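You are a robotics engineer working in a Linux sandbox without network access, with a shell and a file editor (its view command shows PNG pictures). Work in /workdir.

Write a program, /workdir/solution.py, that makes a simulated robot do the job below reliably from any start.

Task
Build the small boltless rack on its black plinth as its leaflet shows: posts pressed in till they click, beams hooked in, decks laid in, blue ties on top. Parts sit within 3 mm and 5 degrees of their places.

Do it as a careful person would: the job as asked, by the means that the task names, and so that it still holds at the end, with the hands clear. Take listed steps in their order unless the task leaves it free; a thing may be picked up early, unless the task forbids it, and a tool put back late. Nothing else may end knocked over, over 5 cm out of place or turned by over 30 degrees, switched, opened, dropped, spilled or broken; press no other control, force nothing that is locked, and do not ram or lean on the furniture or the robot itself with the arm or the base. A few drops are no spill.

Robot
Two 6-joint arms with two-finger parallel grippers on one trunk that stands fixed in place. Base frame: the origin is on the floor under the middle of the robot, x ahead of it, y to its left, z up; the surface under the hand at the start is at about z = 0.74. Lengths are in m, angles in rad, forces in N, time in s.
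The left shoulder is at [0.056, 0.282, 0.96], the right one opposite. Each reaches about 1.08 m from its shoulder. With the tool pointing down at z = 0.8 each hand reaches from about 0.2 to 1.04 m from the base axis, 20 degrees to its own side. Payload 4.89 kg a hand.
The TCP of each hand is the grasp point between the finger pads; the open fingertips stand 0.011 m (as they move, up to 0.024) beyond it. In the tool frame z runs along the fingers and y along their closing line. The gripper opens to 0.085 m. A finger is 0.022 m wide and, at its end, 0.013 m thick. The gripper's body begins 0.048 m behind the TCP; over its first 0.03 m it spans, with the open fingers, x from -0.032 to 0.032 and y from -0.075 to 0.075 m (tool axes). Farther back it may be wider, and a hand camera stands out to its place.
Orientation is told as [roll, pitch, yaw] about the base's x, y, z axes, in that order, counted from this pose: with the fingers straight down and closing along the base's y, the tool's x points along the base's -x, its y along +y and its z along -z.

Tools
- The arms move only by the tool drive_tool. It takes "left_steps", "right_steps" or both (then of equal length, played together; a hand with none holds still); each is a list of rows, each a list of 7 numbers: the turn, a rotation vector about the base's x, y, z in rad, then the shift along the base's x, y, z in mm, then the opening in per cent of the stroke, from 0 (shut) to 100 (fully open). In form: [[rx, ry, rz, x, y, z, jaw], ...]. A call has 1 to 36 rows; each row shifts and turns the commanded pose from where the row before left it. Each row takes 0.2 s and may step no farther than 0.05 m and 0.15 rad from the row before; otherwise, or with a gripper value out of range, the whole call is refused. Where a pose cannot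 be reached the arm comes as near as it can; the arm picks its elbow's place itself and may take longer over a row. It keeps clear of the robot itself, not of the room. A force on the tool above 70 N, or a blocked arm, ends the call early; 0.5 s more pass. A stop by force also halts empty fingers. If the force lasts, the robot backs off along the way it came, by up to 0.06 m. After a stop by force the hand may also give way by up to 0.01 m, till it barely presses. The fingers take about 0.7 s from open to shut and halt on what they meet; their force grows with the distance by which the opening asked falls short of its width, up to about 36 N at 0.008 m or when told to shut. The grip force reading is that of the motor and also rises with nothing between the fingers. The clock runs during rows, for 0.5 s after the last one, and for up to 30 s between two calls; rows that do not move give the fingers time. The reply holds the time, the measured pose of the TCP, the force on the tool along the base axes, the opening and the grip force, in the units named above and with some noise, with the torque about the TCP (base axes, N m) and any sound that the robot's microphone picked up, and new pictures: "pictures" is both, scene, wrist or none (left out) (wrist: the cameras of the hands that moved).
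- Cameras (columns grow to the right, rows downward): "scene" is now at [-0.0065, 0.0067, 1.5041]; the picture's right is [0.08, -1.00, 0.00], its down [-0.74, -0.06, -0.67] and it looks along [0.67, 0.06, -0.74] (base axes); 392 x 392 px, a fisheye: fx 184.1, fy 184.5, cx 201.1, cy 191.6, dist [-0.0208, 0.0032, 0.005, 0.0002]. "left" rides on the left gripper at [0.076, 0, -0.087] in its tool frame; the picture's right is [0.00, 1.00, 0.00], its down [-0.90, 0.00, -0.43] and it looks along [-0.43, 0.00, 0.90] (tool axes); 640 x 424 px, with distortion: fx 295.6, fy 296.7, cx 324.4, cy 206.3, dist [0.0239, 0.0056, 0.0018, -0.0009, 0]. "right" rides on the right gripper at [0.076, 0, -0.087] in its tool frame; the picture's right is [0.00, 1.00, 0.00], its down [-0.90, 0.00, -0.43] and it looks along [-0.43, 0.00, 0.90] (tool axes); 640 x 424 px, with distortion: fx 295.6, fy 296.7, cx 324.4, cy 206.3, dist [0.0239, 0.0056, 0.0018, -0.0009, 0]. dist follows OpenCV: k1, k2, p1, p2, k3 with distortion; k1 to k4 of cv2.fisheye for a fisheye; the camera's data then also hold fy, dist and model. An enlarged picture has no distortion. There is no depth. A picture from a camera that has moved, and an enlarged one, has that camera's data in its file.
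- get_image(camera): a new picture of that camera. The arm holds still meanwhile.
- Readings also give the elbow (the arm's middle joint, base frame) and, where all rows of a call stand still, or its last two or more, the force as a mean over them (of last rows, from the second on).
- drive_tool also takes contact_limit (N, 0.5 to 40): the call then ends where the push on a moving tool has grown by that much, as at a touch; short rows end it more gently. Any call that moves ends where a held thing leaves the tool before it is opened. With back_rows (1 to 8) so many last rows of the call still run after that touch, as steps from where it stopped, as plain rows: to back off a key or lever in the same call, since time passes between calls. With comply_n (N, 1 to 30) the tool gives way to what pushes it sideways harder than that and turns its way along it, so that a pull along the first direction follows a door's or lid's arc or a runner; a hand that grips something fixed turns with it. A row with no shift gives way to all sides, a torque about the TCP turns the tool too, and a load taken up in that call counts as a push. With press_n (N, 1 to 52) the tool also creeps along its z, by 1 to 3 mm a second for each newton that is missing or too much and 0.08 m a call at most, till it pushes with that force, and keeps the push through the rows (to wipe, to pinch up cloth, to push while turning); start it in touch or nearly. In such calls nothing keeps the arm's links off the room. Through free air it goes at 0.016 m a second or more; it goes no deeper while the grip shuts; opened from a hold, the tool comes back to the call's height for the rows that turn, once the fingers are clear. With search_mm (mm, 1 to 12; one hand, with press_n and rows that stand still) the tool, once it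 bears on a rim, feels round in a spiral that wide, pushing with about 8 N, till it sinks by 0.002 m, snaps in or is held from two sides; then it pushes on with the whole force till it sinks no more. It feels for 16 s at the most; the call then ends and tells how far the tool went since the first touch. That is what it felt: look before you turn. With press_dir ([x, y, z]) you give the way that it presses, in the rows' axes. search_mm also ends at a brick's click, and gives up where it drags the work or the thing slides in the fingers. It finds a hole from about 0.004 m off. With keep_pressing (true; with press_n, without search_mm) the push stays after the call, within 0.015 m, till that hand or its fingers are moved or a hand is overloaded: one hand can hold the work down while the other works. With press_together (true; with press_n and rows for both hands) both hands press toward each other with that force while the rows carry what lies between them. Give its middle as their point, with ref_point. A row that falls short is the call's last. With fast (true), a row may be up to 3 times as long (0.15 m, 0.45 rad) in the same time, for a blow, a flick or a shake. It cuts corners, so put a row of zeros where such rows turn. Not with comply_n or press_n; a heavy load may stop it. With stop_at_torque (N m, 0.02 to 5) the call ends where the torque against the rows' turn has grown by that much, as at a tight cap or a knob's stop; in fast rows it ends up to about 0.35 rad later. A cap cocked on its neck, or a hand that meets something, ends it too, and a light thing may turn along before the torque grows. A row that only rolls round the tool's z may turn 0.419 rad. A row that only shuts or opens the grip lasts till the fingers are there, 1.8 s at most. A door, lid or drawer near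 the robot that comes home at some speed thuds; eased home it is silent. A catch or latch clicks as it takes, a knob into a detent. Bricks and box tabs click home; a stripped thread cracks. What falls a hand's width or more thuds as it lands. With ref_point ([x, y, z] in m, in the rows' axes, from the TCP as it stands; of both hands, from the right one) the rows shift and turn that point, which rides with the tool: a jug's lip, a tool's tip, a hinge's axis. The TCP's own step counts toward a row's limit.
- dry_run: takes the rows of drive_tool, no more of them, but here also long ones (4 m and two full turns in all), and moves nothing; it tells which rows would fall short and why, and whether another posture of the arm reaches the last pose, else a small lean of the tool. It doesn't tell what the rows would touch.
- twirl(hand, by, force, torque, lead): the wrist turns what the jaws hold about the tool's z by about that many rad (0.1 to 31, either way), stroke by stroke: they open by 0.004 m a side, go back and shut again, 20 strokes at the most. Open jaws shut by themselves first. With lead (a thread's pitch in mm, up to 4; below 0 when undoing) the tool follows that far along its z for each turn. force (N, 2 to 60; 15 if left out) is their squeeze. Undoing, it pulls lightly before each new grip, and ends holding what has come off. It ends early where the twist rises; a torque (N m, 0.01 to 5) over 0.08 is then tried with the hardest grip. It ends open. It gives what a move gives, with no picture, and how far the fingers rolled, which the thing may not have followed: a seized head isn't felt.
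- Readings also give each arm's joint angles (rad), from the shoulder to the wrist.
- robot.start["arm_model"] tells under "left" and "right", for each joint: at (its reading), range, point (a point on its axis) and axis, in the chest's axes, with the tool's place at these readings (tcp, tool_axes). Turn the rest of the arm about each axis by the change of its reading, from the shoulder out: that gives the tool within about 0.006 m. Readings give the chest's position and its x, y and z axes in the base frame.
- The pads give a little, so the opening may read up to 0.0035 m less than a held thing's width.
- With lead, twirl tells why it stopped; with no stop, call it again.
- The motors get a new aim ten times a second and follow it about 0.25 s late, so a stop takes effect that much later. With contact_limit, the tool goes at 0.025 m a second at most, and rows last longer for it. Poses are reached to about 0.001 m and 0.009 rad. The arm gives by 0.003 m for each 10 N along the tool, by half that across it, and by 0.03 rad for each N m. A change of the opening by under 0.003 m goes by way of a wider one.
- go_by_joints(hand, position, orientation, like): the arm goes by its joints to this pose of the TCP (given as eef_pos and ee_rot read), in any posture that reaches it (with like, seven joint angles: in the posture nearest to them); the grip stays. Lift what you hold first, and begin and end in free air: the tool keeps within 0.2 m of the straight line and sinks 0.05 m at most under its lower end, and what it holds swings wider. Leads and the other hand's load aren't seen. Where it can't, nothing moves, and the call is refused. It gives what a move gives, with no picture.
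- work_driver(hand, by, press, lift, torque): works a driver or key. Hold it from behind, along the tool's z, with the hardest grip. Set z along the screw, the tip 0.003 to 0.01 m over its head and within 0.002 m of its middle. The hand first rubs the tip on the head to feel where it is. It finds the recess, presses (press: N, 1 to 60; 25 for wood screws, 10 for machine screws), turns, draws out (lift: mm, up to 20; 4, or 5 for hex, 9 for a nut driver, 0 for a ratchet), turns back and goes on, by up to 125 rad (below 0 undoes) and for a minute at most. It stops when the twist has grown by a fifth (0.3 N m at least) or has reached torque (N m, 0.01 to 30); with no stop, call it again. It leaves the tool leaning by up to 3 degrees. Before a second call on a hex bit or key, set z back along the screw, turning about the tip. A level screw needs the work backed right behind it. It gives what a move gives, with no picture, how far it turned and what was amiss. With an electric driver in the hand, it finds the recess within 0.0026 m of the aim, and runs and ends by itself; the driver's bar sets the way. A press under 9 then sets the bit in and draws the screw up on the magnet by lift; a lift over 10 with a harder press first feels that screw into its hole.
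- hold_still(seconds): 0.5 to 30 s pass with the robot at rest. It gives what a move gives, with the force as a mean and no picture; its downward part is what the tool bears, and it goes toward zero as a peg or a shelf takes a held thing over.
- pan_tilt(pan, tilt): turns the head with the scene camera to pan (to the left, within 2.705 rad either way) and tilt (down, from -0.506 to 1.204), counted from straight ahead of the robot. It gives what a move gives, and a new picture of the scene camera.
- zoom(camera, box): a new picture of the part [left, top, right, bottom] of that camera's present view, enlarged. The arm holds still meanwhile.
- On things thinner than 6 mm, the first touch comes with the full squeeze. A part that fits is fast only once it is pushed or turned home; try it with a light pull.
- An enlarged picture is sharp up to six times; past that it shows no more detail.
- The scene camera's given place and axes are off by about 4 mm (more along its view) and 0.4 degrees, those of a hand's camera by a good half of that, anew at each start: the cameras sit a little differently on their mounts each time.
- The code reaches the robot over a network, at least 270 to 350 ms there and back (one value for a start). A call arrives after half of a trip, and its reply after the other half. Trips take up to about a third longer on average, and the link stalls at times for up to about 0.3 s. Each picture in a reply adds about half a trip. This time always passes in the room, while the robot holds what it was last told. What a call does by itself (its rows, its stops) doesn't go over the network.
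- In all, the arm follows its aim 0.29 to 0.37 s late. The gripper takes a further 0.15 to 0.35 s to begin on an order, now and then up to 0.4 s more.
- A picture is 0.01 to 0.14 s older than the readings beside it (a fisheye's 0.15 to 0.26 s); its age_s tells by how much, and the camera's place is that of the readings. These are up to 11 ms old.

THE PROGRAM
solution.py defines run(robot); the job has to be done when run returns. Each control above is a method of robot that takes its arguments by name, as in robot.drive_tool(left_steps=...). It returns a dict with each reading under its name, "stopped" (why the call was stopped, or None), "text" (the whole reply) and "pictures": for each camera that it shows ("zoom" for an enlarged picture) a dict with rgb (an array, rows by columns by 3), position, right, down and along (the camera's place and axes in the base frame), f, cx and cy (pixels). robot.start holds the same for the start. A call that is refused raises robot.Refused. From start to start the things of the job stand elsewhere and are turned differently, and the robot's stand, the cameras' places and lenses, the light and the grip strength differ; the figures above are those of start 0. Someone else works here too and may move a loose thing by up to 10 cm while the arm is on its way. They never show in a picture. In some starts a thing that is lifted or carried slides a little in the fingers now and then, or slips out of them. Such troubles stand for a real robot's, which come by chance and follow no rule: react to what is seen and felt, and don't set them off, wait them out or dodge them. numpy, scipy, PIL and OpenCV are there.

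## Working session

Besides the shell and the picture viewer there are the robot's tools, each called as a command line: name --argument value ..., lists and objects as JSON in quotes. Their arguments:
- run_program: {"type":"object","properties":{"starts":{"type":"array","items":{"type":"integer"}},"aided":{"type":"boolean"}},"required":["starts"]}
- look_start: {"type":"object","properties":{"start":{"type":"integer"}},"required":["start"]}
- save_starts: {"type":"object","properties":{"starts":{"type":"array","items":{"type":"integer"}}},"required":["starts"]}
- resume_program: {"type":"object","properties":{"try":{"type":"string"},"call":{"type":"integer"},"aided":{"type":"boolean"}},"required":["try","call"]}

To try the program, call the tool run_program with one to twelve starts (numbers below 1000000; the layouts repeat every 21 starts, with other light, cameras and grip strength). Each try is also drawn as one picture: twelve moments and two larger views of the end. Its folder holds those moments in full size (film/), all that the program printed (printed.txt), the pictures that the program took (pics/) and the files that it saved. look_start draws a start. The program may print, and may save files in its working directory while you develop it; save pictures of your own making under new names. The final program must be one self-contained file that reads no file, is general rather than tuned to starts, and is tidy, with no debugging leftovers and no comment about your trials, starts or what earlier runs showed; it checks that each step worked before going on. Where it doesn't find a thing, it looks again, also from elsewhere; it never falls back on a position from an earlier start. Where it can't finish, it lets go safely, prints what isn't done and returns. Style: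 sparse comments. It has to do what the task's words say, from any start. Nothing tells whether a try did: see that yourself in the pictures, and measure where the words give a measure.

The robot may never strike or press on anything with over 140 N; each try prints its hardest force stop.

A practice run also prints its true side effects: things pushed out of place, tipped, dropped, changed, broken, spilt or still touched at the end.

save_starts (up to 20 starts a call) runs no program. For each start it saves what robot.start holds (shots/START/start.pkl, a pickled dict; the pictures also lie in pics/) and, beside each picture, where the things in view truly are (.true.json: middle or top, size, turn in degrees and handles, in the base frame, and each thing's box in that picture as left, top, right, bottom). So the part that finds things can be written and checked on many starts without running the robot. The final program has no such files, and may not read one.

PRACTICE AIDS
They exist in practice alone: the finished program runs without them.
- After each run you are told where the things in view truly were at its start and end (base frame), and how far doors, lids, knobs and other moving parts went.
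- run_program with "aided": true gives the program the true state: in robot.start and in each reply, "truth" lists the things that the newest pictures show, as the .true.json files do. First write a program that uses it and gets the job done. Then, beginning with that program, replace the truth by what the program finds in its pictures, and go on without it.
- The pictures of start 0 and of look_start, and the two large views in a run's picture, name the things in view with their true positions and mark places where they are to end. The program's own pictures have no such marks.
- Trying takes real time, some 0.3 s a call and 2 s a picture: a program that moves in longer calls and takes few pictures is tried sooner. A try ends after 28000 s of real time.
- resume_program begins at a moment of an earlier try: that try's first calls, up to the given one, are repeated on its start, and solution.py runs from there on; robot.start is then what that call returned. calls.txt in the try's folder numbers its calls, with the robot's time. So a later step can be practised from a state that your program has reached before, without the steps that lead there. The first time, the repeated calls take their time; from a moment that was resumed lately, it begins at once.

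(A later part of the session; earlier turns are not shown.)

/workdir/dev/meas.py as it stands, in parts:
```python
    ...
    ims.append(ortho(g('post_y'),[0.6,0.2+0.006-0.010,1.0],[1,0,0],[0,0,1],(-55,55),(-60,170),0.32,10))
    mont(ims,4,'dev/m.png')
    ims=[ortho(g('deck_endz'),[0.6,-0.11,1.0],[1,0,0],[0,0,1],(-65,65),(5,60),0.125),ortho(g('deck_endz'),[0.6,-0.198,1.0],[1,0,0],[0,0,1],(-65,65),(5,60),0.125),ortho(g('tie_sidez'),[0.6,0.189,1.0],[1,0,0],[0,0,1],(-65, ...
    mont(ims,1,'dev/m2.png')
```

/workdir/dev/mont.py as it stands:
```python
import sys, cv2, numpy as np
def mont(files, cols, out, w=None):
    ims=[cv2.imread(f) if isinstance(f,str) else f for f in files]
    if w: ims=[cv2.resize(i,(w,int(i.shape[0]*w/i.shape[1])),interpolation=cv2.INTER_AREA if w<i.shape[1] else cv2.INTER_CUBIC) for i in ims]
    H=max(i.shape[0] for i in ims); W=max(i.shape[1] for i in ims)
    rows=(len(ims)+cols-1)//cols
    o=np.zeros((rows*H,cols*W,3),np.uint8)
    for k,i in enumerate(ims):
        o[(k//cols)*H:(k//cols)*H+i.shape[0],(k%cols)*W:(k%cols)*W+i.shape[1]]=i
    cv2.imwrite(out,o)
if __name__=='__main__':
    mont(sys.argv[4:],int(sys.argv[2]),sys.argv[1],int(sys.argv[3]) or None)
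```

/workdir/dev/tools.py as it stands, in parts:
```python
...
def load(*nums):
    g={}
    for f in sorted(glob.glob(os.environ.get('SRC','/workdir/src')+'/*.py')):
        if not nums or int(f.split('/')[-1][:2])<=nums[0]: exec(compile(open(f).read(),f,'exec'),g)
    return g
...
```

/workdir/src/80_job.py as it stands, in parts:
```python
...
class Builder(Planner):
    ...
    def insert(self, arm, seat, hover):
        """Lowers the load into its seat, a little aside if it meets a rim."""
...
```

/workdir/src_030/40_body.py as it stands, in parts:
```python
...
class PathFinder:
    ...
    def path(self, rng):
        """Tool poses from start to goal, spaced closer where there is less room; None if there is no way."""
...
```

```bash
cd /workdir && cat src/78_plan.py && cat src/10_geom.py | head -120
```

```text
# ---------------------------------------------------------------- choosing what to move

Transfer = namedtuple('Transfer', 'cost arm part grasp width way_out way_in slot taker', defaults=(None, None))
STEPS = rack_steps()
SLOTS = [slot for step in STEPS for slot in step]
HOPELESS = 25
MEETING_POINT = np.array([0.67, 0, 1.02])


def blocked(kind, poses, solids):
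    """Whether a part would run into one of the solids along these poses."""
    poses = np.concatenate([between(A, B, 8 * MM) for A, B in zip(poses, poses[1:])])
    return distance_to(solids, apply(poses, CORES[kind][0]), 0).min() < 2 * MM


def hindmost(slots):
    return [s for s in slots if not any(other.behind(s) for other in slots)]


def resting_poses(kind):
    """The ways a part can lie on a level surface, with its middle over the origin."""
    rolls = [turn(LONG_AXES[kind] * quarter * 90 * DEG) for quarter in {'deck': [0], 'beam': [0, 1, 3]}.get(kind, range(4))]
    turns = [np.eye(3)] + [turn(90 * DEG * X) @ R for R in rolls[::2]] if kind == 'post' else rolls
    shape = SHAPES[kind]
    return np.array([pose(-(R @ shape.middle) * [1, 1, 0] - Z * (shape.points @ R[2]).min(), R) for R in turns])


class Planner(Worker):
    def rates(self, part, ways, built, loose):
        """For each arm, the costs and ways of all grasps at one end of a transfer."""
        self.rig.keep_in_touch()
        others = [p.solid for p in loose if p is not part]
        ways = [way._replace(cost=way.cost + HOPELESS * blocked(part.kind, way.poses, others)) for way in ways]
        solids = self.rack_solids(built) + others + part.bumps
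        return [best_rates(arm.side, part.kind, ways, solids, self.zones) for arm in self.rig.arms]

    def cheapest(self, part, picks, places, slot=None):
        grasps = GRASPS[part.kind]
        costs = np.array([pick[0] + place[0] for pick, place in zip(picks, places)]) + grasps.costs + part.shunned
        a, i = np.unravel_index(costs.argmin(), costs.shape)
        return Transfer(min(costs[a, i], HOPELESS), self.rig.arms[a], part, grasps.poses[i], grasps.widths[i],
                        picks[a][1][i], places[a][1][i], slot)

    def pick_cost(self, part, built, loose):
        rates = self.rates(part, ways_out(part), built, loose)
        return min(HOPELESS, *(np.min(costs + GRASPS[part.kind].costs + part.shunned) for costs, _ in rates))

    def open_slots(self, kind):
        return [s for s in SLOTS if s.kind == kind and s not in self.built]

    def state_before(self, slot):
        """What will be built, and what of other kinds will still lie about, when it is this slot's turn."""
        earlier = SLOTS[:SLOTS.index(slot)]
        later_kinds = {s.kind for s in SLOTS if s not in earlier} - {slot.kind}
        return {*self.built, *earlier}, [p for p in self.loose if p.kind in later_kinds]

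    def later_costs(self, parts, slots):
        """What it will cost to bring each of the parts to each of the slots."""
        costs = np.zeros((len(parts), len(slots)))
        for j, slot in enumerate(slots if len(parts) > 1 else ()):
            state = self.state_before(slot)
            places = self.rates(parts[0], ways_in(slot, self.rack.pose), *state)
            for i, part in enumerate(parts):
                costs[i, j] = self.cheapest(part, self.rates(part, ways_out(part), *state), places).cost
        return costs

    def at_risk(self, step):
        """Parts of other kinds that this step would put out of reach."""
        near = [p for p in self.loose if p.kind != step[0].kind and norm(p.middle - self.rack.middle) < 0.33]
        after = [self.pick_cost(p, self.built + step, []) for p in near]
        return [p for p, cost in zip(near, after) if cost > 10 and cost > self.pick_cost(p, self.built, []) + 4]

    def hindrance(self, risky, built, loose):
        return sum(self.pick_cost(p, self.built + built, loose) - self.pick_cost(p, self.built, []) for p in risky)

    def cost_without(self, blocker, transfer):
        part, loose = transfer.part, [p for p in self.loose if p is not blocker]
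        ends = ways_out(part), ways_in(transfer.slot, self.rack.pose)
        return self.cheapest(part, *(self.rates(part, ways, self.built, loose) for ways in ends)).cost

    def next_transfer(self, step):
        """The best move for the open slots of a step, bearing in mind the parts that come after."""
        parts, slots = [p for p in self.loose if p.kind == step[0].kind], self.open_slots(step[0].kind)
        if not parts:
            raise Trouble(f'no loose {step[0].kind} is to be seen')
        later, risky, options = self.later_costs(parts, slots), self.at_risk(step), []
        harm = {s: self.hindrance(risky, [s], []) for s in hindmost(step)}
        for i, part in enumerate(parts):
            picks = self.rates(part, ways_out(part), self.built, self.loose)
            relief = self.hindrance(risky, [], [part])
            for slot in harm:
                places = self.rates(part, ways_in(slot, self.rack.pose), self.built, self.loose)
                transfer = self.cheapest(part, picks, places, slot)
                rest = np.delete(np.delete(later, i, 0), slots.index(slot), 1)
                total = 0.9 * transfer.cost + rest[linear_sum_assignment(rest)].sum() + harm[slot] - relief
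                options.append((total + 999 * (transfer.cost == HOPELESS), transfer))
        transfer = min(options, key=lambda option: option[0])[1]
        first = [(p, HOPELESS) for p in risky if harm[transfer.slot] > 2 or len(step) == 1]
        first += [(p, cost - 2) for p, cost in [*zip(parts, later.min(1)), (transfer.part, transfer.cost)] if cost > 12]
        if transfer.cost == HOPELESS:
            ends = [transfer.part.middle, (self.rack.pose @ transfer.slot.pose)[:3, 3]]
            near = sorted(self.loose, key=lambda p: cdist([p.middle], ends).min())[:5]
            first += [(p, HOPELESS) for p in near if self.cost_without(p, transfer) < HOPELESS]
        for part, least in first:
            if self.pick_cost(part, self.built, self.loose) > 14:
                detour = self.drag(part)
            else:
                detour = self.detour(part, least, part in parts) or least > 20 and self.handover(part, hindmost(step))
            if detour:
                return detour
        if transfer.cost == HOPELESS:
            raise Trouble(f'no way to bring a {transfer.slot.kind} to its place')
        return transfer

    def free_spots(self, part, rests, briefly):
        """Poses in which the part can rest on bare table, the handiest first; for a short while also on the plinth."""
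        count, corner, shape = 6000, self.votes.corner, part.shape
        room = ndimage.distance_transform_edt(self.votes.table > 0.55) * VOXEL
        places = apply(corner, self.rng.random((count, 3)) * [*room.shape, 0] * VOXEL) * [1, 1, 0] + TABLE_Z * Z
        on_plinth = np.arange(count) < 40 * briefly
        off_middle = self.rng.uniform(-1, 1, (on_plinth.sum(), 3)) * [0.03, 0.02, 0]
        places[on_plinth] = apply(self.rack.pose, off_middle + PLINTH_TOP * MM * Z)
        poses = pose(places, turn(np.outer(self.rng.uniform(0, 2 * np.pi, count), Z))) @ self.rng.choice(rests, count)
        under = apply(inverse(corner) @ poses, shape.points[::9]).T[:2] / VOXEL
        poses = poses[on_plinth | (ndimage.map_coordinates(room, under, order=1).min(0) > 0.009)]
        solids = self.rack_solids(self.built) + [p.solid for p in self.loose if p is not part]
        poses = poses[distance_to(solids, apply(shifted(poses, 8 * MM * Z), shape.points[::3]), 0) > 7 * MM]
        return poses[np.argsort(poses[:, 0, 3] - 20 * poses[:, 2, 3] + self.rng.uniform(0, 0.3, len(poses)))]

    def detour(self, part, least, briefly):
        """A transfer to a free spot from which the part can be built in, if that costs less than the given least."""
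        picks, best = self.rates(part, ways_out(part), self.built, self.loose), None
        states = [(self.state_before(s), s) for s in self.open_slots(part.kind)]
        onward = [(state, self.rates(part, ways_in(slot, self.rack.pose), *state)) for state, slot in states]
        rests = resting_poses(part.kind)
        for T in self.free_spots(part, rests[1:] if part.kind == 'post' else rests[:1], briefly)[:70]:
            ways = [Way([T, shifted(T, LIFT * Z)])]
            transfer = self.cheapest(part, picks, self.rates(part, ways, self.built, self.loose))
            if transfer.cost < least:
                cost = transfer.cost + min(self.cheapest(Part(part.kind, T), self.rates(part, ways, *state), places).cost
                                           for state, places in onward)
                if cost < least:
                    best, least = transfer, cost
        return best

    def meetings(self, part, arms, costs, count=4000):
        """Pairs of grasps, each with a pose in free air where both arms reach the part so; the cheapest first."""
        poses = GRASPS[part.kind].poses
        chosen = [self.rng.choice(len(c), count, p=np.exp(-c) / np.exp(-c).sum()) for c in costs]
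        between_hands = unit(sum(poses[i, :3, 2] for i in chosen))
        R = turn(unit(np.cross(between_hands, -Z)) * np.arccos(-between_hands[:, 2:]))
        R = turn(self.rng.normal(0, 0.25, (count, 3))) @ turn(np.outer(self.rng.uniform(0, 2 * np.pi, count), Z)) @ R
        middles = self.rng.normal(MEETING_POINT, 0.04, (count, 3))
        T = pose(middles - R @ part.shape.middle, R)
        fine = [(linkage(arm.side, G)[0] > 0.04) & (G[:, 1, 2] * arm.side < -0.3)
                for arm, G in zip(arms, (T @ poses[i] for i in chosen))]
        total = np.where(np.all(fine, 0), sum(c[i] for c, i in zip(costs, chosen)), np.inf)
        total += 25 * np.maximum(OVER_TABLE_X - middles[:, 0], 0)
        return [(total[k], T[k], [i[k] for i in chosen]) for k in np.argsort(total)[:250] if total[k] < HOPELESS]

    def handover(self, part, slots):
        """A transfer that ends in free air, where the other hand takes the part by a grasp that serves better."""
        grasps, options = GRASPS[part.kind], []
        picks = self.rates(part, ways_out(part), self.built, self.loose)
        places = [self.rates(part, ways_in(s, self.rack.pose), self.built, self.loose) for s in slots if s.kind == part.kind]
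        put_down = np.where(grasps.poses[:, 2, 2] < -0.8, 6, np.inf)
        solids = self.rack_solids(self.built) + [p.solid for p in self.loose if p is not part]
        for a in (0, 1):
            arms = self.rig.arms[a], self.rig.arms[1 - a]
            costs = grasps.costs + [picks[a][0] + part.shunned, np.min([put_down] + [p[1 - a][0] for p in places], 0)]
            for cost, T, (i, j) in self.meetings(part, arms, costs) if costs[0].min() < HOPELESS else ():
                holds = [(arm, grasps.poses[k], grasps.widths[k]) for arm, k in zip(arms, (i, j))]
                for (arm, G, width), (other, H, other_width) in (holds, holds[::-1]):
                    balls = Body(other.side, other_width).balls(T @ H) * [1, 1, 1, 1.3] + [0, 0, 0, 6 * MM]
                    cost += rate(arm.side, one_grasp(G, width), Way([T]), solids + [balls], self.zones)[0]
                taker = Transfer(0, arms[1], part, *holds[1][1:], None, None)
                options.append(Transfer(cost, arms[0], part, *holds[0][1:], picks[a][1][i], Way([T]), None, taker))
        return min((t for t in options if t.cost < HOPELESS), key=lambda t: t.cost, default=None)

    def drag(self, part):
        """A pull over the table, with the shut fingertips, that brings a part to where it can be gripped."""
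        rest = [p for p in self.loose if p is not part]
        others, options = self.rack_solids(self.built) + [p.solid for p in rest], []
        line, outline = apply(part.pose, CORES[part.kind][0]), apply(part.pose, part.shape.points[::5])
        along = heading(part.pose[:3, :3] @ LONG_AXES[part.kind])
        for angle, length in itertools.product(np.arange(0, 360, 30) * DEG, (0.02, 0.04, 0.07, 0.11, 0.16)):
            shift = length * turn((along + angle) * Z)[:, 0]
            swept = outline + np.outer(np.arange(0, length, 6 * MM), unit(shift))[:, None]
            fresh = swept[cdist(swept.reshape(-1, 3)[:, :2], outline[:, :2]).min(1).reshape(swept.shape[:2]) > 10 * MM]
            if distance_to(others, swept, 0).min() > min(distance_to(others, outline, 0), 5 * MM) - 2 * MM:
                cost = self.pick_cost(Part(part.kind, shifted(part.pose, shift)), self.built, rest)
                cost += length * (15 + 30 * abs(np.sin(angle))) + min(self.votes.clutter(fresh).sum() / 10, 8)
                options.append((cost, shift))
        fingertips, best = pushers(0 * Z), None
        for (cost, shift), point in itertools.product(sorted(options, key=lambda option: option[0])[:6], line[1::2]):
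            top = next(p for p in point + np.outer(np.arange(0, 0.1, MM), Z)
                       if part.shape.distance(apply(inverse(part.pose), p)) > 0)
            course = [flat_pose(*(top + share * shift), along) for share in np.linspace(0, 1, 6)]
            ways = Way(course, 0, 0), Way(course[::-1], 0, 0)
            for arm in self.rig.arms:
                costs = sum(rate(arm.side, fingertips, way, others + part.bumps, self.zones) for way in ways)
                total = cost + costs.min() / 2 + 25 * norm(point - part.middle - 0.02 * unit(shift))
                if total < (best.cost if best else HOPELESS):
                    touch = inverse(part.pose) @ course[0] @ fingertips.poses[costs.argmin()]
                    best = Transfer(total, arm, part, touch, 0, None, Way([shifted(part.pose, shift)]))
        return best

    def rate_held(self, arm, way):
        return rate(arm.side, one_grasp(inverse(arm.held), arm.width), way, self.solids(arm)[:-1], self.zones)[0] + way.cost

    def onward(self, arm, slots):
        """Where the load can go as it is held: into one of these slots, or else onto a free spot."""
        part = arm.load
        options = [(way, slot) for slot in slots if slot.kind == part.kind for way in ways_in(slot, self.rack.pose)]
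        options += [(Way([T, shifted(T, LIFT * Z)], 8 + 3 * T[0, 3]), None)
                    for T in self.free_spots(part, resting_poses(part.kind), len(options) > 0)[:300]]
        costs = [self.rate_held(arm, way) for way, _ in options]
        if not np.isfinite(costs).any():
            raise Trouble(f'no place to put the {part.kind} down')
        return Transfer(min(costs), arm, part, inverse(arm.held), arm.width, None, *options[np.argmin(costs)])

    def shun(self, transfer):
        """Makes the grasps that are like this one dearer."""
        moves = inverse(transfer.grasp) @ GRASPS[transfer.part.kind].poses
        alike = (moves[:, 0, 0] > 0.95) & (moves[:, 1, 1] > 0.95) & (norm(moves[:, :3, 3]) < 0.02)
        transfer.part.shunned = transfer.part.shunned + 2.5 * alike
"""Builds the small boltless rack on its plinth, as its leaflet shows."""
import copy
import itertools
import time
from collections import Counter, namedtuple
from contextlib import suppress
from types import SimpleNamespace

import cv2
import numpy as np
from numpy.linalg import inv as inverse
from scipy import ndimage
from scipy.optimize import linear_sum_assignment
from scipy.spatial.distance import cdist
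from scipy.spatial.transform import Rotation

MM = 1e-3
DEG = np.pi / 180
X, Y, Z = np.eye(3)
HANDS = ('left', 'right')


# ---------------------------------------------------------------- poses

def pose(position=(0, 0, 0), rotation=np.eye(3)):
    T = np.zeros(np.broadcast_shapes(np.shape(position)[:-1], np.shape(rotation)[:-2]) + (4, 4))
    T[..., :3, :3], T[..., :3, 3], T[..., 3, 3] = rotation, position, 1
    return T


def turn(vector):
    return Rotation.from_rotvec(vector).as_matrix()


def turn_of(R):
    return Rotation.from_matrix(R).as_rotvec()


def apply(T, points):
    return points @ T[..., :3, :3].swapaxes(-1, -2) + (T[:3, 3] if T.ndim == 2 else T[..., None, :3, 3])


def shifted(T, by):
    return pose(T[..., :3, 3] + by, T[..., :3, :3])


def turned(T, vector, about):
    R = turn(vector)
    return pose(about - R @ about, R) @ T


def dot(a, b):
    return np.einsum('...i,...i', a, b)


def norm(v):
    return np.sqrt(dot(v, v))


def unit(v):
    return v / np.maximum(norm(v), 1e-12)[..., None]


def heading(v):
    return np.arctan2(v[1], v[0])


def flat_pose(x, y, z, yaw):
    return pose((x, y, z), turn(Z * yaw))


def gap(A, B):
    """Distance and angle between two poses."""
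    return norm(A[:3, 3] - B[:3, 3]), norm(turn_of(A[:3, :3].T @ B[:3, :3]))


def between(A, B, step=4 * MM):
    """Poses on the straight way from A to B, without A."""
    shift, spin = B[:3, 3] - A[:3, 3], turn_of(B[:3, :3] @ A[:3, :3].T)
    count = max(1, int(np.ceil(max(norm(shift), 0.2 * norm(spin)) / step)))
    shares = np.arange(1, count + 1)[:, None] / count
    return pose(A[:3, 3] + shares * shift, turn(shares * spin) @ A[:3, :3])
```

```bash
cd /workdir && ls shots | tr '\n' ' '; echo; ls shots/6 shots/6/pics; grep -l leaflet shots/*/pics/*.true.json | tr '\n' ' '; echo; python3 - <<'E'
import json,glob,numpy as np
for s in sorted(glob.glob('shots/*'),key=lambda p:int(p.split('/')[1])):
    things={}
    for f in glob.glob(s+'/pics/*.true.json'):
        j=json.load(open(f))
        L=j if isinstance(j,list) else j.get('things',j)
        for t in L:
            things.setdefault(t['name'],t)
    p=things.get('rack plinth'); l=things.get('counter rack leaflet')
    print(s,{k:v for k,v in p.items() if k not in('name','box')} if p else None, l)
E
```

```text
0 1 10 11 12 13 14 15 16 17 18 19 2 20 21 22 24 3 4 5 6 7 8 9 
shots/6:
pics
start.pkl

shots/6/pics:
000_left.json
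000_left.png
000_left.true.json
000_right.json
000_right.png
000_right.true.json
000_scene.json
000_scene.png
000_scene.true.json
shots/12/pics/000_left.true.json shots/12/pics/000_right.true.json shots/12/pics/000_scene.true.json shots/24/pics/000_left.true.json shots/24/pics/000_right.true.json shots/24/pics/000_scene.true.json shots/3/pics/000_left.true.json shots/3/pics/000_right.true.json shots/3/pics/000_scene.true.json shots/5/pics/000_left.true.json shots/5/pics/000_right.true.json shots/5/pics/000_scene.true.json shots/6/pics/000_left.true.json shots/6/pics/000_right.true.json shots/6/pics/000_scene.true.json 
shots/0 {'centre': [0.898, -0.072, 0.759], 'size': [0.26, 0.14, 0.038], 'yaw': -93.0, 'tilt': 0, 'foot_top_z': [0.74, 0.778]} None
shots/1 {'centre': [0.916, -0.188, 0.759], 'size': [0.26, 0.14, 0.038], 'yaw': -85.0, 'tilt': 0, 'foot_top_z': [0.74, 0.778]} None
shots/2 {'centre': [0.894, -0.173, 0.759], 'size': [0.26, 0.14, 0.038], 'yaw': -77.0, 'tilt': 0, 'foot_top_z': [0.74, 0.778]} None
shots/3 {'centre': [0.764, 0.016, 0.759], 'size': [0.26, 0.14, 0.038], 'yaw': -134.0, 'tilt': 0, 'foot_top_z': [0.74, 0.778]} {'name': 'counter rack leaflet', 'centre': [0.863, -0.283, 0.873], 'size': [0.42, 0.193, 0.265], 'yaw': -137.0, 'tilt': 0, 'foot_top_z': [0.74, 1.005], 'box': [165, 181, 236, 247]}
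shots/4 {'centre': [0.89, -0.135, 0.759], 'size': [0.26, 0.14, 0.038], 'yaw': -90.0, 'tilt': 0, 'foot_top_z': [0.74, 0.778]} None
shots/5 {'centre': [0.758, -0.019, 0.759], 'size': [0.26, 0.14, 0.038], 'yaw': -139.0, 'tilt': 0, 'foot_top_z': [0.74, 0.778]} {'name': 'counter rack leaflet', 'centre': [0.839, -0.252, 0.873], 'size': [0.42, 0.193, 0.265], 'yaw': -129.0, 'tilt': 0, 'foot_top_z': [0.74, 1.005], 'box': [255, 164, 337, 256]}
shots/6 {'centre': [0.768, 0.018, 0.759], 'size': [0.26, 0.14, 0.038], 'yaw': -141.0, 'tilt': 0, 'foot_top_z': [0.74, 0.778]} {'name': 'counter rack leaflet', 'centre': [0.851, -0.207, 0.873], 'size': [0.42, 0.193, 0.265], 'yaw': -131.0, 'tilt': 0, 'foot_top_z': [0.74, 1.005], 'box': [191, 128, 268, 203]}
shots/7 {'centre': [0.896, -0.121, 0.759], 'size': [0.26, 0.14, 0.038], 'yaw': -89.0, 'tilt': 0, 'foot_top_z': [0.74, 0.778]} None
shots/8 {'centre': [0.868, -0.056, 0.759], 'size': [0.26, 0.14, 0.038], 'yaw': -89.0, 'tilt': 0, 'foot_top_z': [0.74, 0.778]} None
shots/9 {'centre': [0.9, -0.086, 0.759], 'size': [0.26, 0.14, 0.038], 'yaw': -91.0, 'tilt': 0, 'foot_top_z': [0.74, 0.778]} None
shots/10 {'centre': [0.873, -0.016, 0.759], 'size': [0.26, 0.14, 0.038], 'yaw': -83.0, 'tilt': 0, 'foot_top_z': [0.74, 0.778]} None
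shots/11 {'centre': [0.911, -0.089, 0.759], 'size': [0.26, 0.14, 0.038], 'yaw': -88.0, 'tilt': 0, 'foot_top_z': [0.74, 0.778]} None
shots/12 {'centre': [0.727, 0.072, 0.759], 'size': [0.26, 0.14, 0.038], 'yaw': -140.0, 'tilt': 0, 'foot_top_z': [0.74, 0.778]} {'name': 'counter rack leaflet', 'centre': [0.794, -0.189, 0.873], 'size': [0.42, 0.193, 0.265], 'yaw': -125.0, 'tilt': 0, 'foot_top_z': [0.74, 1.005], 'box': [208, 127, 293, 208]}
shots/13 {'centre': [0.871, -0.118, 0.759], 'size': [0.26, 0.14, 0.038], 'yaw': -89.0, 'tilt': 0, 'foot_top_z': [0.74, 0.778]} None
shots/14 {'centre': [0.897, -0.119, 0.759], 'size': [0.26, 0.14, 0.038], 'yaw': -100.0, 'tilt': 0, 'foot_top_z': [0.74, 0.778]} None
shots/15 {'centre': [0.873, 0.014, 0.759], 'size': [0.26, 0.14, 0.038], 'yaw': -93.0, 'tilt': 0, 'foot_top_z': [0.74, 0.778]} None
shots/16 {'centre': [0.89, -0.085, 0.759], 'size': [0.26, 0.14, 0.038], 'yaw': -90.0, 'tilt': 0, 'foot_top_z': [0.74, 0.778]} None
shots/17 {'centre': [0.936, -0.156, 0.759], 'size': [0.26, 0.14, 0.038], 'yaw': -98.0, 'tilt': 0, 'foot_top_z': [0.74, 0.778]} None
shots/18 {'centre': [0.893, -0.1, 0.759], 'size': [0.26, 0.14, 0.038], 'yaw': -88.0, 'tilt': 0, 'foot_top_z': [0.74, 0.778]} None
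shots/19 {'centre': [0.89, 0.015, 0.759], 'size': [0.26, 0.14, 0.038], 'yaw': -90.0, 'tilt': 0, 'foot_top_z': [0.74, 0.778]} None
shots/20 {'centre': [0.882, -0.066, 0.759], 'size': [0.26, 0.14, 0.038], 'yaw': -97.0, 'tilt': 0, 'foot_top_z': [0.74, 0.778]} None
shots/21 {'centre': [0.898, -0.072, 0.759], 'size': [0.26, 0.14, 0.038], 'yaw': -93.0, 'tilt': 0, 'foot_top_z': [0.74, 0.778]} None
shots/22 {'centre': [0.916, -0.188, 0.759], 'size': [0.26, 0.14, 0.038], 'yaw': -85.0, 'tilt': 0, 'foot_top_z': [0.74, 0.778]} None
shots/24 {'centre': [0.764, 0.016, 0.759], 'size': [0.26, 0.14, 0.038], 'yaw': -134.0, 'tilt': 0, 'foot_top_z': [0.74, 0.778]} {'name': 'counter rack leaflet', 'centre': [0.863, -0.283, 0.873], 'size': [0.42, 0.193, 0.265], 'yaw': -137.0, 'tilt': 0, 'foot_top_z': [0.74, 1.005], 'box': [231, 101, 314, 185]}
```

```bash
cd /workdir && grep -n "hold_still" runs/034_start214/calls.txt | tr '\n' ';'; echo; python3 - <<'E'
import glob,json,numpy as np
p='runs/034_start214/pics/'
print(' '.join(f.split('/')[-1][:-4].replace('zoom','z').replace('left','L').replace('right','R') for f in sorted(glob.glob(p+'*.png'))))
E
sed -n 1,60p src/20_shapes.py; sed -n 1,60p src/50_grasps.py
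```

```text
24:24 87.9 s hold_still;25:25 115.4 s hold_still;
000_L 000_R 000_scene 004_scene 005_z 006_L 007_R 008_z 009_z 011_z 013_L 016_L 020_L 024_R 027_R 029_L 031_R 039_R 041_z 042_z 052_R 053_z 054_z 061_R 062_z 063_z 071_R 072_z 073_z 079_L 080_z 082_z 091_L 092_z 093_z 097_L 098_z 099_z 109_L 110_z 111_z 117_R 118_z 119_z 130_R 131_z 132_z 135_R 136_z 137_z 152_z 153_z 154_z 156_R 158_R 161_R 164_z 165_z 166_z 168_R 171_R 173_R 176_L 177_z 178_z 188_R 189_z 190_z 199_R 200_z 201_z 205_R 206_z 207_z 214_R 215_z 216_z 219_R 220_z 221_z 229_R 230_z 231_z 236_R 237_z 238_z 247_R 248_z 249_z 255_L 256_z 257_z 267_L 268_z 269_z 272_L 273_z 274_z 286_z 287_z 288_z 290_L 292_L 294_L 296_L 299_R 300_z 301_z 309_R 311_z 312_z 321_R 322_z 323_z 326_R 327_z 328_z 335_R 336_z 337_z 344_R 345_z 346_z 349_R 350_z 351_z 356_R 357_z 358_z 365_R 366_z 367_z 370_R 371_z 372_z 378_R 379_z 380_z 389_R 390_z 391_z 394_R 395_z 396_z 399_R 400_z 401_z 410_R 411_z 412_z 417_R 418_z 419_z 425_R 426_z 427_z 434_R 435_z 436_z 439_R 440_z 441_z 444_R 445_z 446_z 455_R 457_z 458_z 462_R 463_z 464_z 471_R 472_z 473_z 480_R 481_z 482_z 485_R 486_z 487_z 493_L 494_z 495_z 504_L 505_z 506_z 510_L 511_z 512_z 521_L 522_z 523_z 530_L 531_z 532_z 535_L 536_z 537_z 542_R 543_z 544_z 553_R 554_z 555_z 560_R 561_z 562_z 567_R 568_z 569_z 575_R 576_z 577_z 580_R 581_z 582_z 586_R 587_z 588_z 594_R 595_z 596_z 599_R 600_z 601_z 607_R 608_z 609_z 612_R 613_z 614_z 617_R 618_z 619_z 628_R 629_z 630_z 634_R 635_z 636_z 642_R 643_z 644_z 647_R 648_z 649_z 653_z 654_z 655_z 657_L 659_L 662_L 665_R 667_R 669_L 670_R

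# ---------------------------------------------------------------- shapes

def box(x, y, z, rounding=0.0):
    """A box in mm; a single number stands for a size centred on zero."""
    spans = [(-s / 2, s / 2) if np.isscalar(s) else sorted(s) for s in (x, y, z)]
    return np.r_[np.array(spans).T.ravel(), rounding] * MM


class Shape:
    """A union of boxes, with sample points along its real edges."""

    def __init__(self, boxes, spacing=3.0, colours=0):
        self.boxes = boxes = np.c_[np.array(boxes)[:, :7], np.broadcast_to(colours, len(boxes))]
        self.low, self.high = boxes[:, :3], boxes[:, 3:6]
        self.middle = (self.low.min(0) + self.high.max(0)) / 2
        self.half = self.high.max(0) - self.middle
        self.radius = norm(self.half)
        rows = []
        for b, axis, s1, s2 in itertools.product(boxes, range(3), (-1, 1), (-1, 1)):
            t, n1, n2 = np.roll(np.eye(3), -axis, 0) * [[1], [s1], [s2]]
            half = (b[3:6] - b[:3]) / 2
            length = 2 * half[axis] - 2.4 * MM
            count = int(np.ceil(length / (spacing * MM)))
            for along in ((np.arange(count) + 0.5) / max(count, 1) - 0.5) * length:
                rows.append(np.r_[b[:3] + half + half * (n1 + n2) + t * along, t, n1, n2, b[6:]])
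        rows = np.array(rows)
        p, n1, n2 = rows[:, :3], rows[:, 6:9], rows[:, 9:12]
        covered = [self.distance(p + 0.1 * MM * n) < 0 for n in (n1 - n2, n2 - n1, n1 + n2)]
        rows = rows[~np.any(covered, 0)]
        self.points, self.tangent, self.side1, self.side2 = np.split(rows[:, :12], 4, 1)
        self.rounding, self.colours = rows[:, 12:13], rows[:, 13].astype(int)
        self.corner = unit(self.side1 + self.side2)

    def distance(self, points):
        p = points.reshape(-1, 3).T.copy()
        q = np.maximum(self.low[..., None] - p, p - self.high[..., None])
        return (np.sqrt((np.maximum(q, 0) ** 2).sum(1)) + np.minimum(q.max(1), 0)).min(0).reshape(points.shape[:-1])

    def hides(self, eye, points):
        """Which points lie behind this shape as seen from the eye."""
        ray = (points - eye).T.copy()
        ray[np.abs(ray) < 1e-9] = 1e-9
        a, b = (self.low - eye)[..., None] / ray, (self.high - eye)[..., None] / ray
        enter, leave = np.minimum(a, b).max(1), np.maximum(a, b).min(1)
        return ((enter < leave) & (enter < 1) & (leave > 0)).any(0)


SIGNS = (-1, 1)
TABLE_Z = 0.74
POCKET_TOPS = (94, 164)
SOCKET_X, SOCKET_Y = 110, 52
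PLINTH_TOP, SOCKET_TOP = 16, 38

BOXES = {
    'plinth': [box(260, 140, (4, PLINTH_TOP), 1.2)] +
              [box((sx * SOCKET_X - 11.3, sx * SOCKET_X + 11.3), (sy * SOCKET_Y - 13.3, sy * SOCKET_Y + 13.3),
                   (PLINTH_TOP, SOCKET_TOP), 0.3) for sx in SIGNS for sy in SIGNS],
    'post': [box(16, 20, (0, 205), 1.4)] +
            [box((s * 8, s * 17.4), 13.6, (top - 17.5, top), 0.3) for s in SIGNS for top in POCKET_TOPS],


# ---------------------------------------------------------------- grasps and places

JAW_ROOM = 13 * MM
BACK_OFF = 40 * MM
LIFT = 28 * MM
HALF_TURN = pose(rotation=turn(np.pi * Z))

Way = namedtuple('Way', 'poses cost jaw_room twist', defaults=(0, JAW_ROOM, 0 * Z))


class Grasps:
    """All the ways to hold one kind of part: tool poses in its frame, widths, costs."""

    def __init__(self, kind, families):
        found = []
        for closing, width, straight, points, angles, family_cost in families:
            shut = hand_balls((width + 1) * MM)
            for (point, point_cost), angle, spin in itertools.product(points, angles, SIGNS):
                z = turn(closing * angle * DEG) @ straight
                R = np.c_[np.cross(spin * closing, z), spin * closing, z]
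                for depth, depth_cost in ((11, 0), (7, 0.25), (3.5, 0.7), (0, 2)):
                    G = pose(np.array(point) * MM + z * (depth * MM - fingertip(width * MM)), R)
                    shaken = shifted(G, 2.5 * MM * np.array([0 * z, z, R[:, 0], -R[:, 0]]))
                    if distance_to([(SHAPES[kind], np.eye(4))], apply(shaken, shut[:, :3]), shut[:, 3]).min() > 0:
                        found.append((G, width * MM, family_cost + point_cost + depth_cost))
        self.poses, self.widths, self.costs = (np.array(v) for v in zip(*found))


def one_grasp(G, width):
    return SimpleNamespace(poses=G[None], widths=np.array([width]))


def spots(axis, base, offsets, scale):
    return [(np.array(base) + axis * s, (s / scale) ** 2) for s in offsets]


AROUND = range(-180, 180, 15)
UPRIGHT = (-55, -45, -36, -28, -20, -10, 0, 10, 20, 28, 36, 45, 55)
POST_SPOTS = [((0, 0, 188), 0), ((0, 0, 120), 0.3), ((0, 0, 50), 1.0), ((0, 0, 17), 1.2)]
GRASPS = {
    'post': Grasps('post', [(X, 16, -Z, POST_SPOTS, AROUND, 0), (Y, 20, -Z, POST_SPOTS, AROUND, 0.1)]),
    'beam': Grasps('beam', [(Y, 10, -Z, spots(X, (0, 0, 20), range(-66, 67, 22), 50), UPRIGHT, 0),
                            (Y, 10, Z, spots(X, (0, 0, 20), (-45, 0, 45), 90), (-30, 0, 30), 1),
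                            *[(Z, 14, s * Y, spots(X, (0, 0, 20), (-50, -25, 0, 25, 50), 90), (-40, -20, 0, 20, 40), 1)
                              for s in SIGNS]]),
    'deck': Grasps('deck', [(X, 4, -Z, spots(Y, (0, 0, 26), (-32, -16, 0, 16, 32), 30), UPRIGHT, 0)]),
    'tie': Grasps('tie', [(X, 22, -Z, spots(Y, (0, 0, 16), (-44, -22, 0, 22, 44), 35), UPRIGHT, 0),
                          (X, 22, Z, spots(Y, (0, 0, 9), (-48, -24, 0, 24, 48), 60), (-45, -30, -15, 0, 15, 30, 45), 1),
                          *[(Z, 9, s * X, spots(Y, (0, 0, 16.5), (-20, 0, 20), 60), (-30, 0, 30), 1) for s in SIGNS]]),
}


def pushers(point):
    """Tool poses in which the lowest edge of the shut fingers lies on the point."""
    R = np.array([turn(tilt * DEG * axis) @ turn(spin * DEG * Z) @ TOOL_DOWN
                  for spin in range(0, 360, 90) for axis in (X, Y) for tilt in range(-45, 46, 15)])
    balls = hand_balls(0)
    bottoms = apply(pose(rotation=R), balls[:, :3]) - balls[:, 3:] * Z
```

View /workdir/runs/034_start214/film.png

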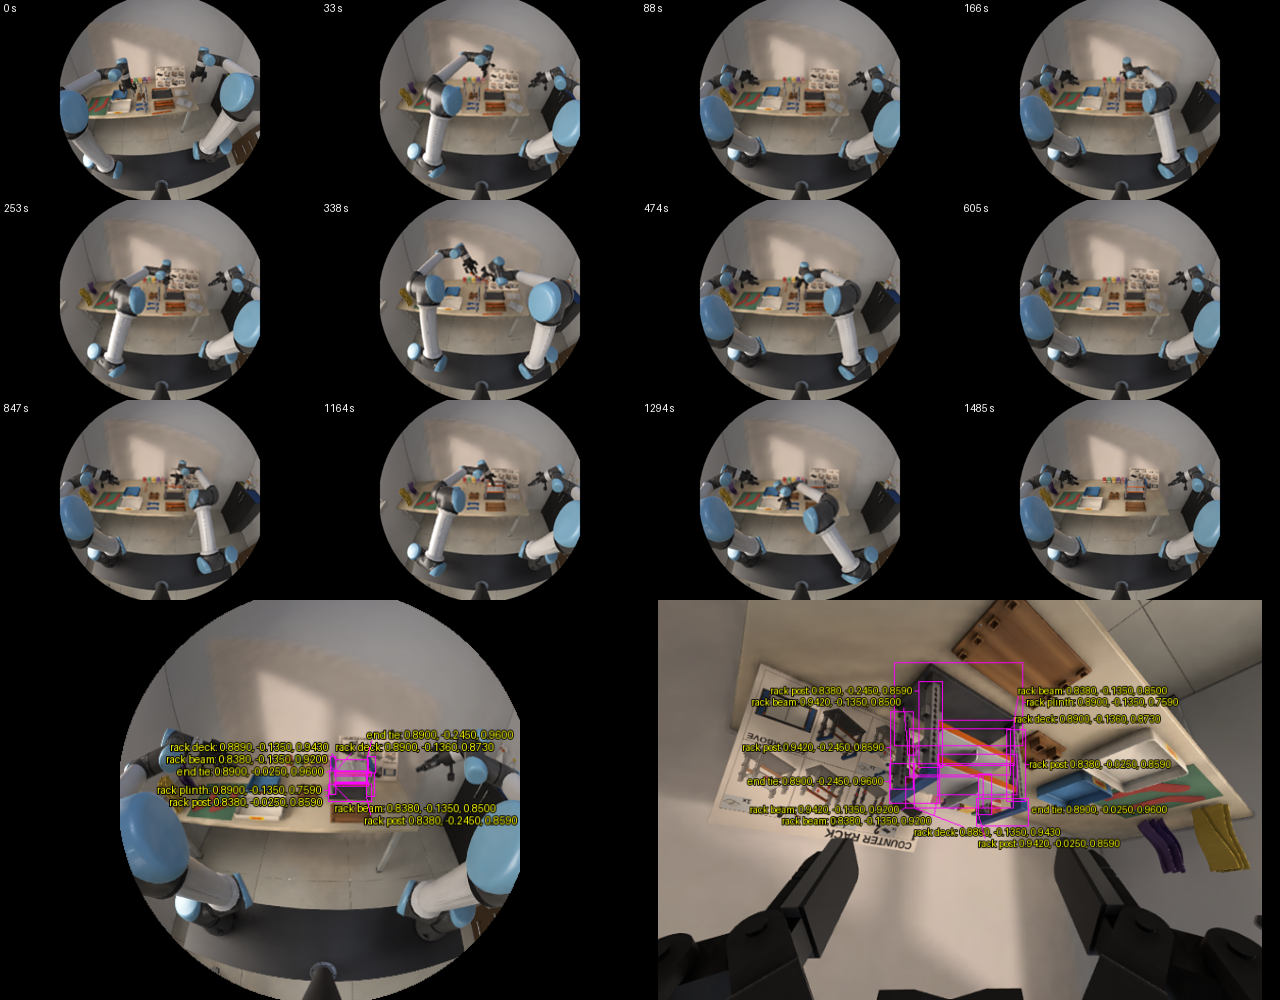

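```bash
cd /workdir && python3 - <<'E'
import cv2, sys, glob, json
sys.path.insert(0,'dev')
from mont import mont
def sheet(run,lo,hi,out,cols,head=True,S=330):
    p='runs/%s/pics/'%run
    ims=[]
    for f in sorted(glob.glob(p+'*.png')):
        if not lo<=int(f.split('/')[-1][:3])<=hi: continue
        j=json.load(open(f[:-3]+'json'))
        if head and j['position'][2]<1.4: continue
        i=cv2.imread(f); i=cv2.convertScaleAbs(i,alpha=1.2)
        s=S/max(i.shape[:2]); i=cv2.resize(i,None,fx=s,fy=s,interpolation=cv2.INTER_AREA)
        cv2.putText(i,f.split('/')[-1],(5,20),0,0.6,(0,255,255),2); ims.append(i)
    mont(ims,cols,out)
sheet('034_start214',70,312,'dev/m.png',6,S=270)
sheet('034_start212',195,470,'dev/m2.png',7,S=250)
E
```

```text
(no output)
```

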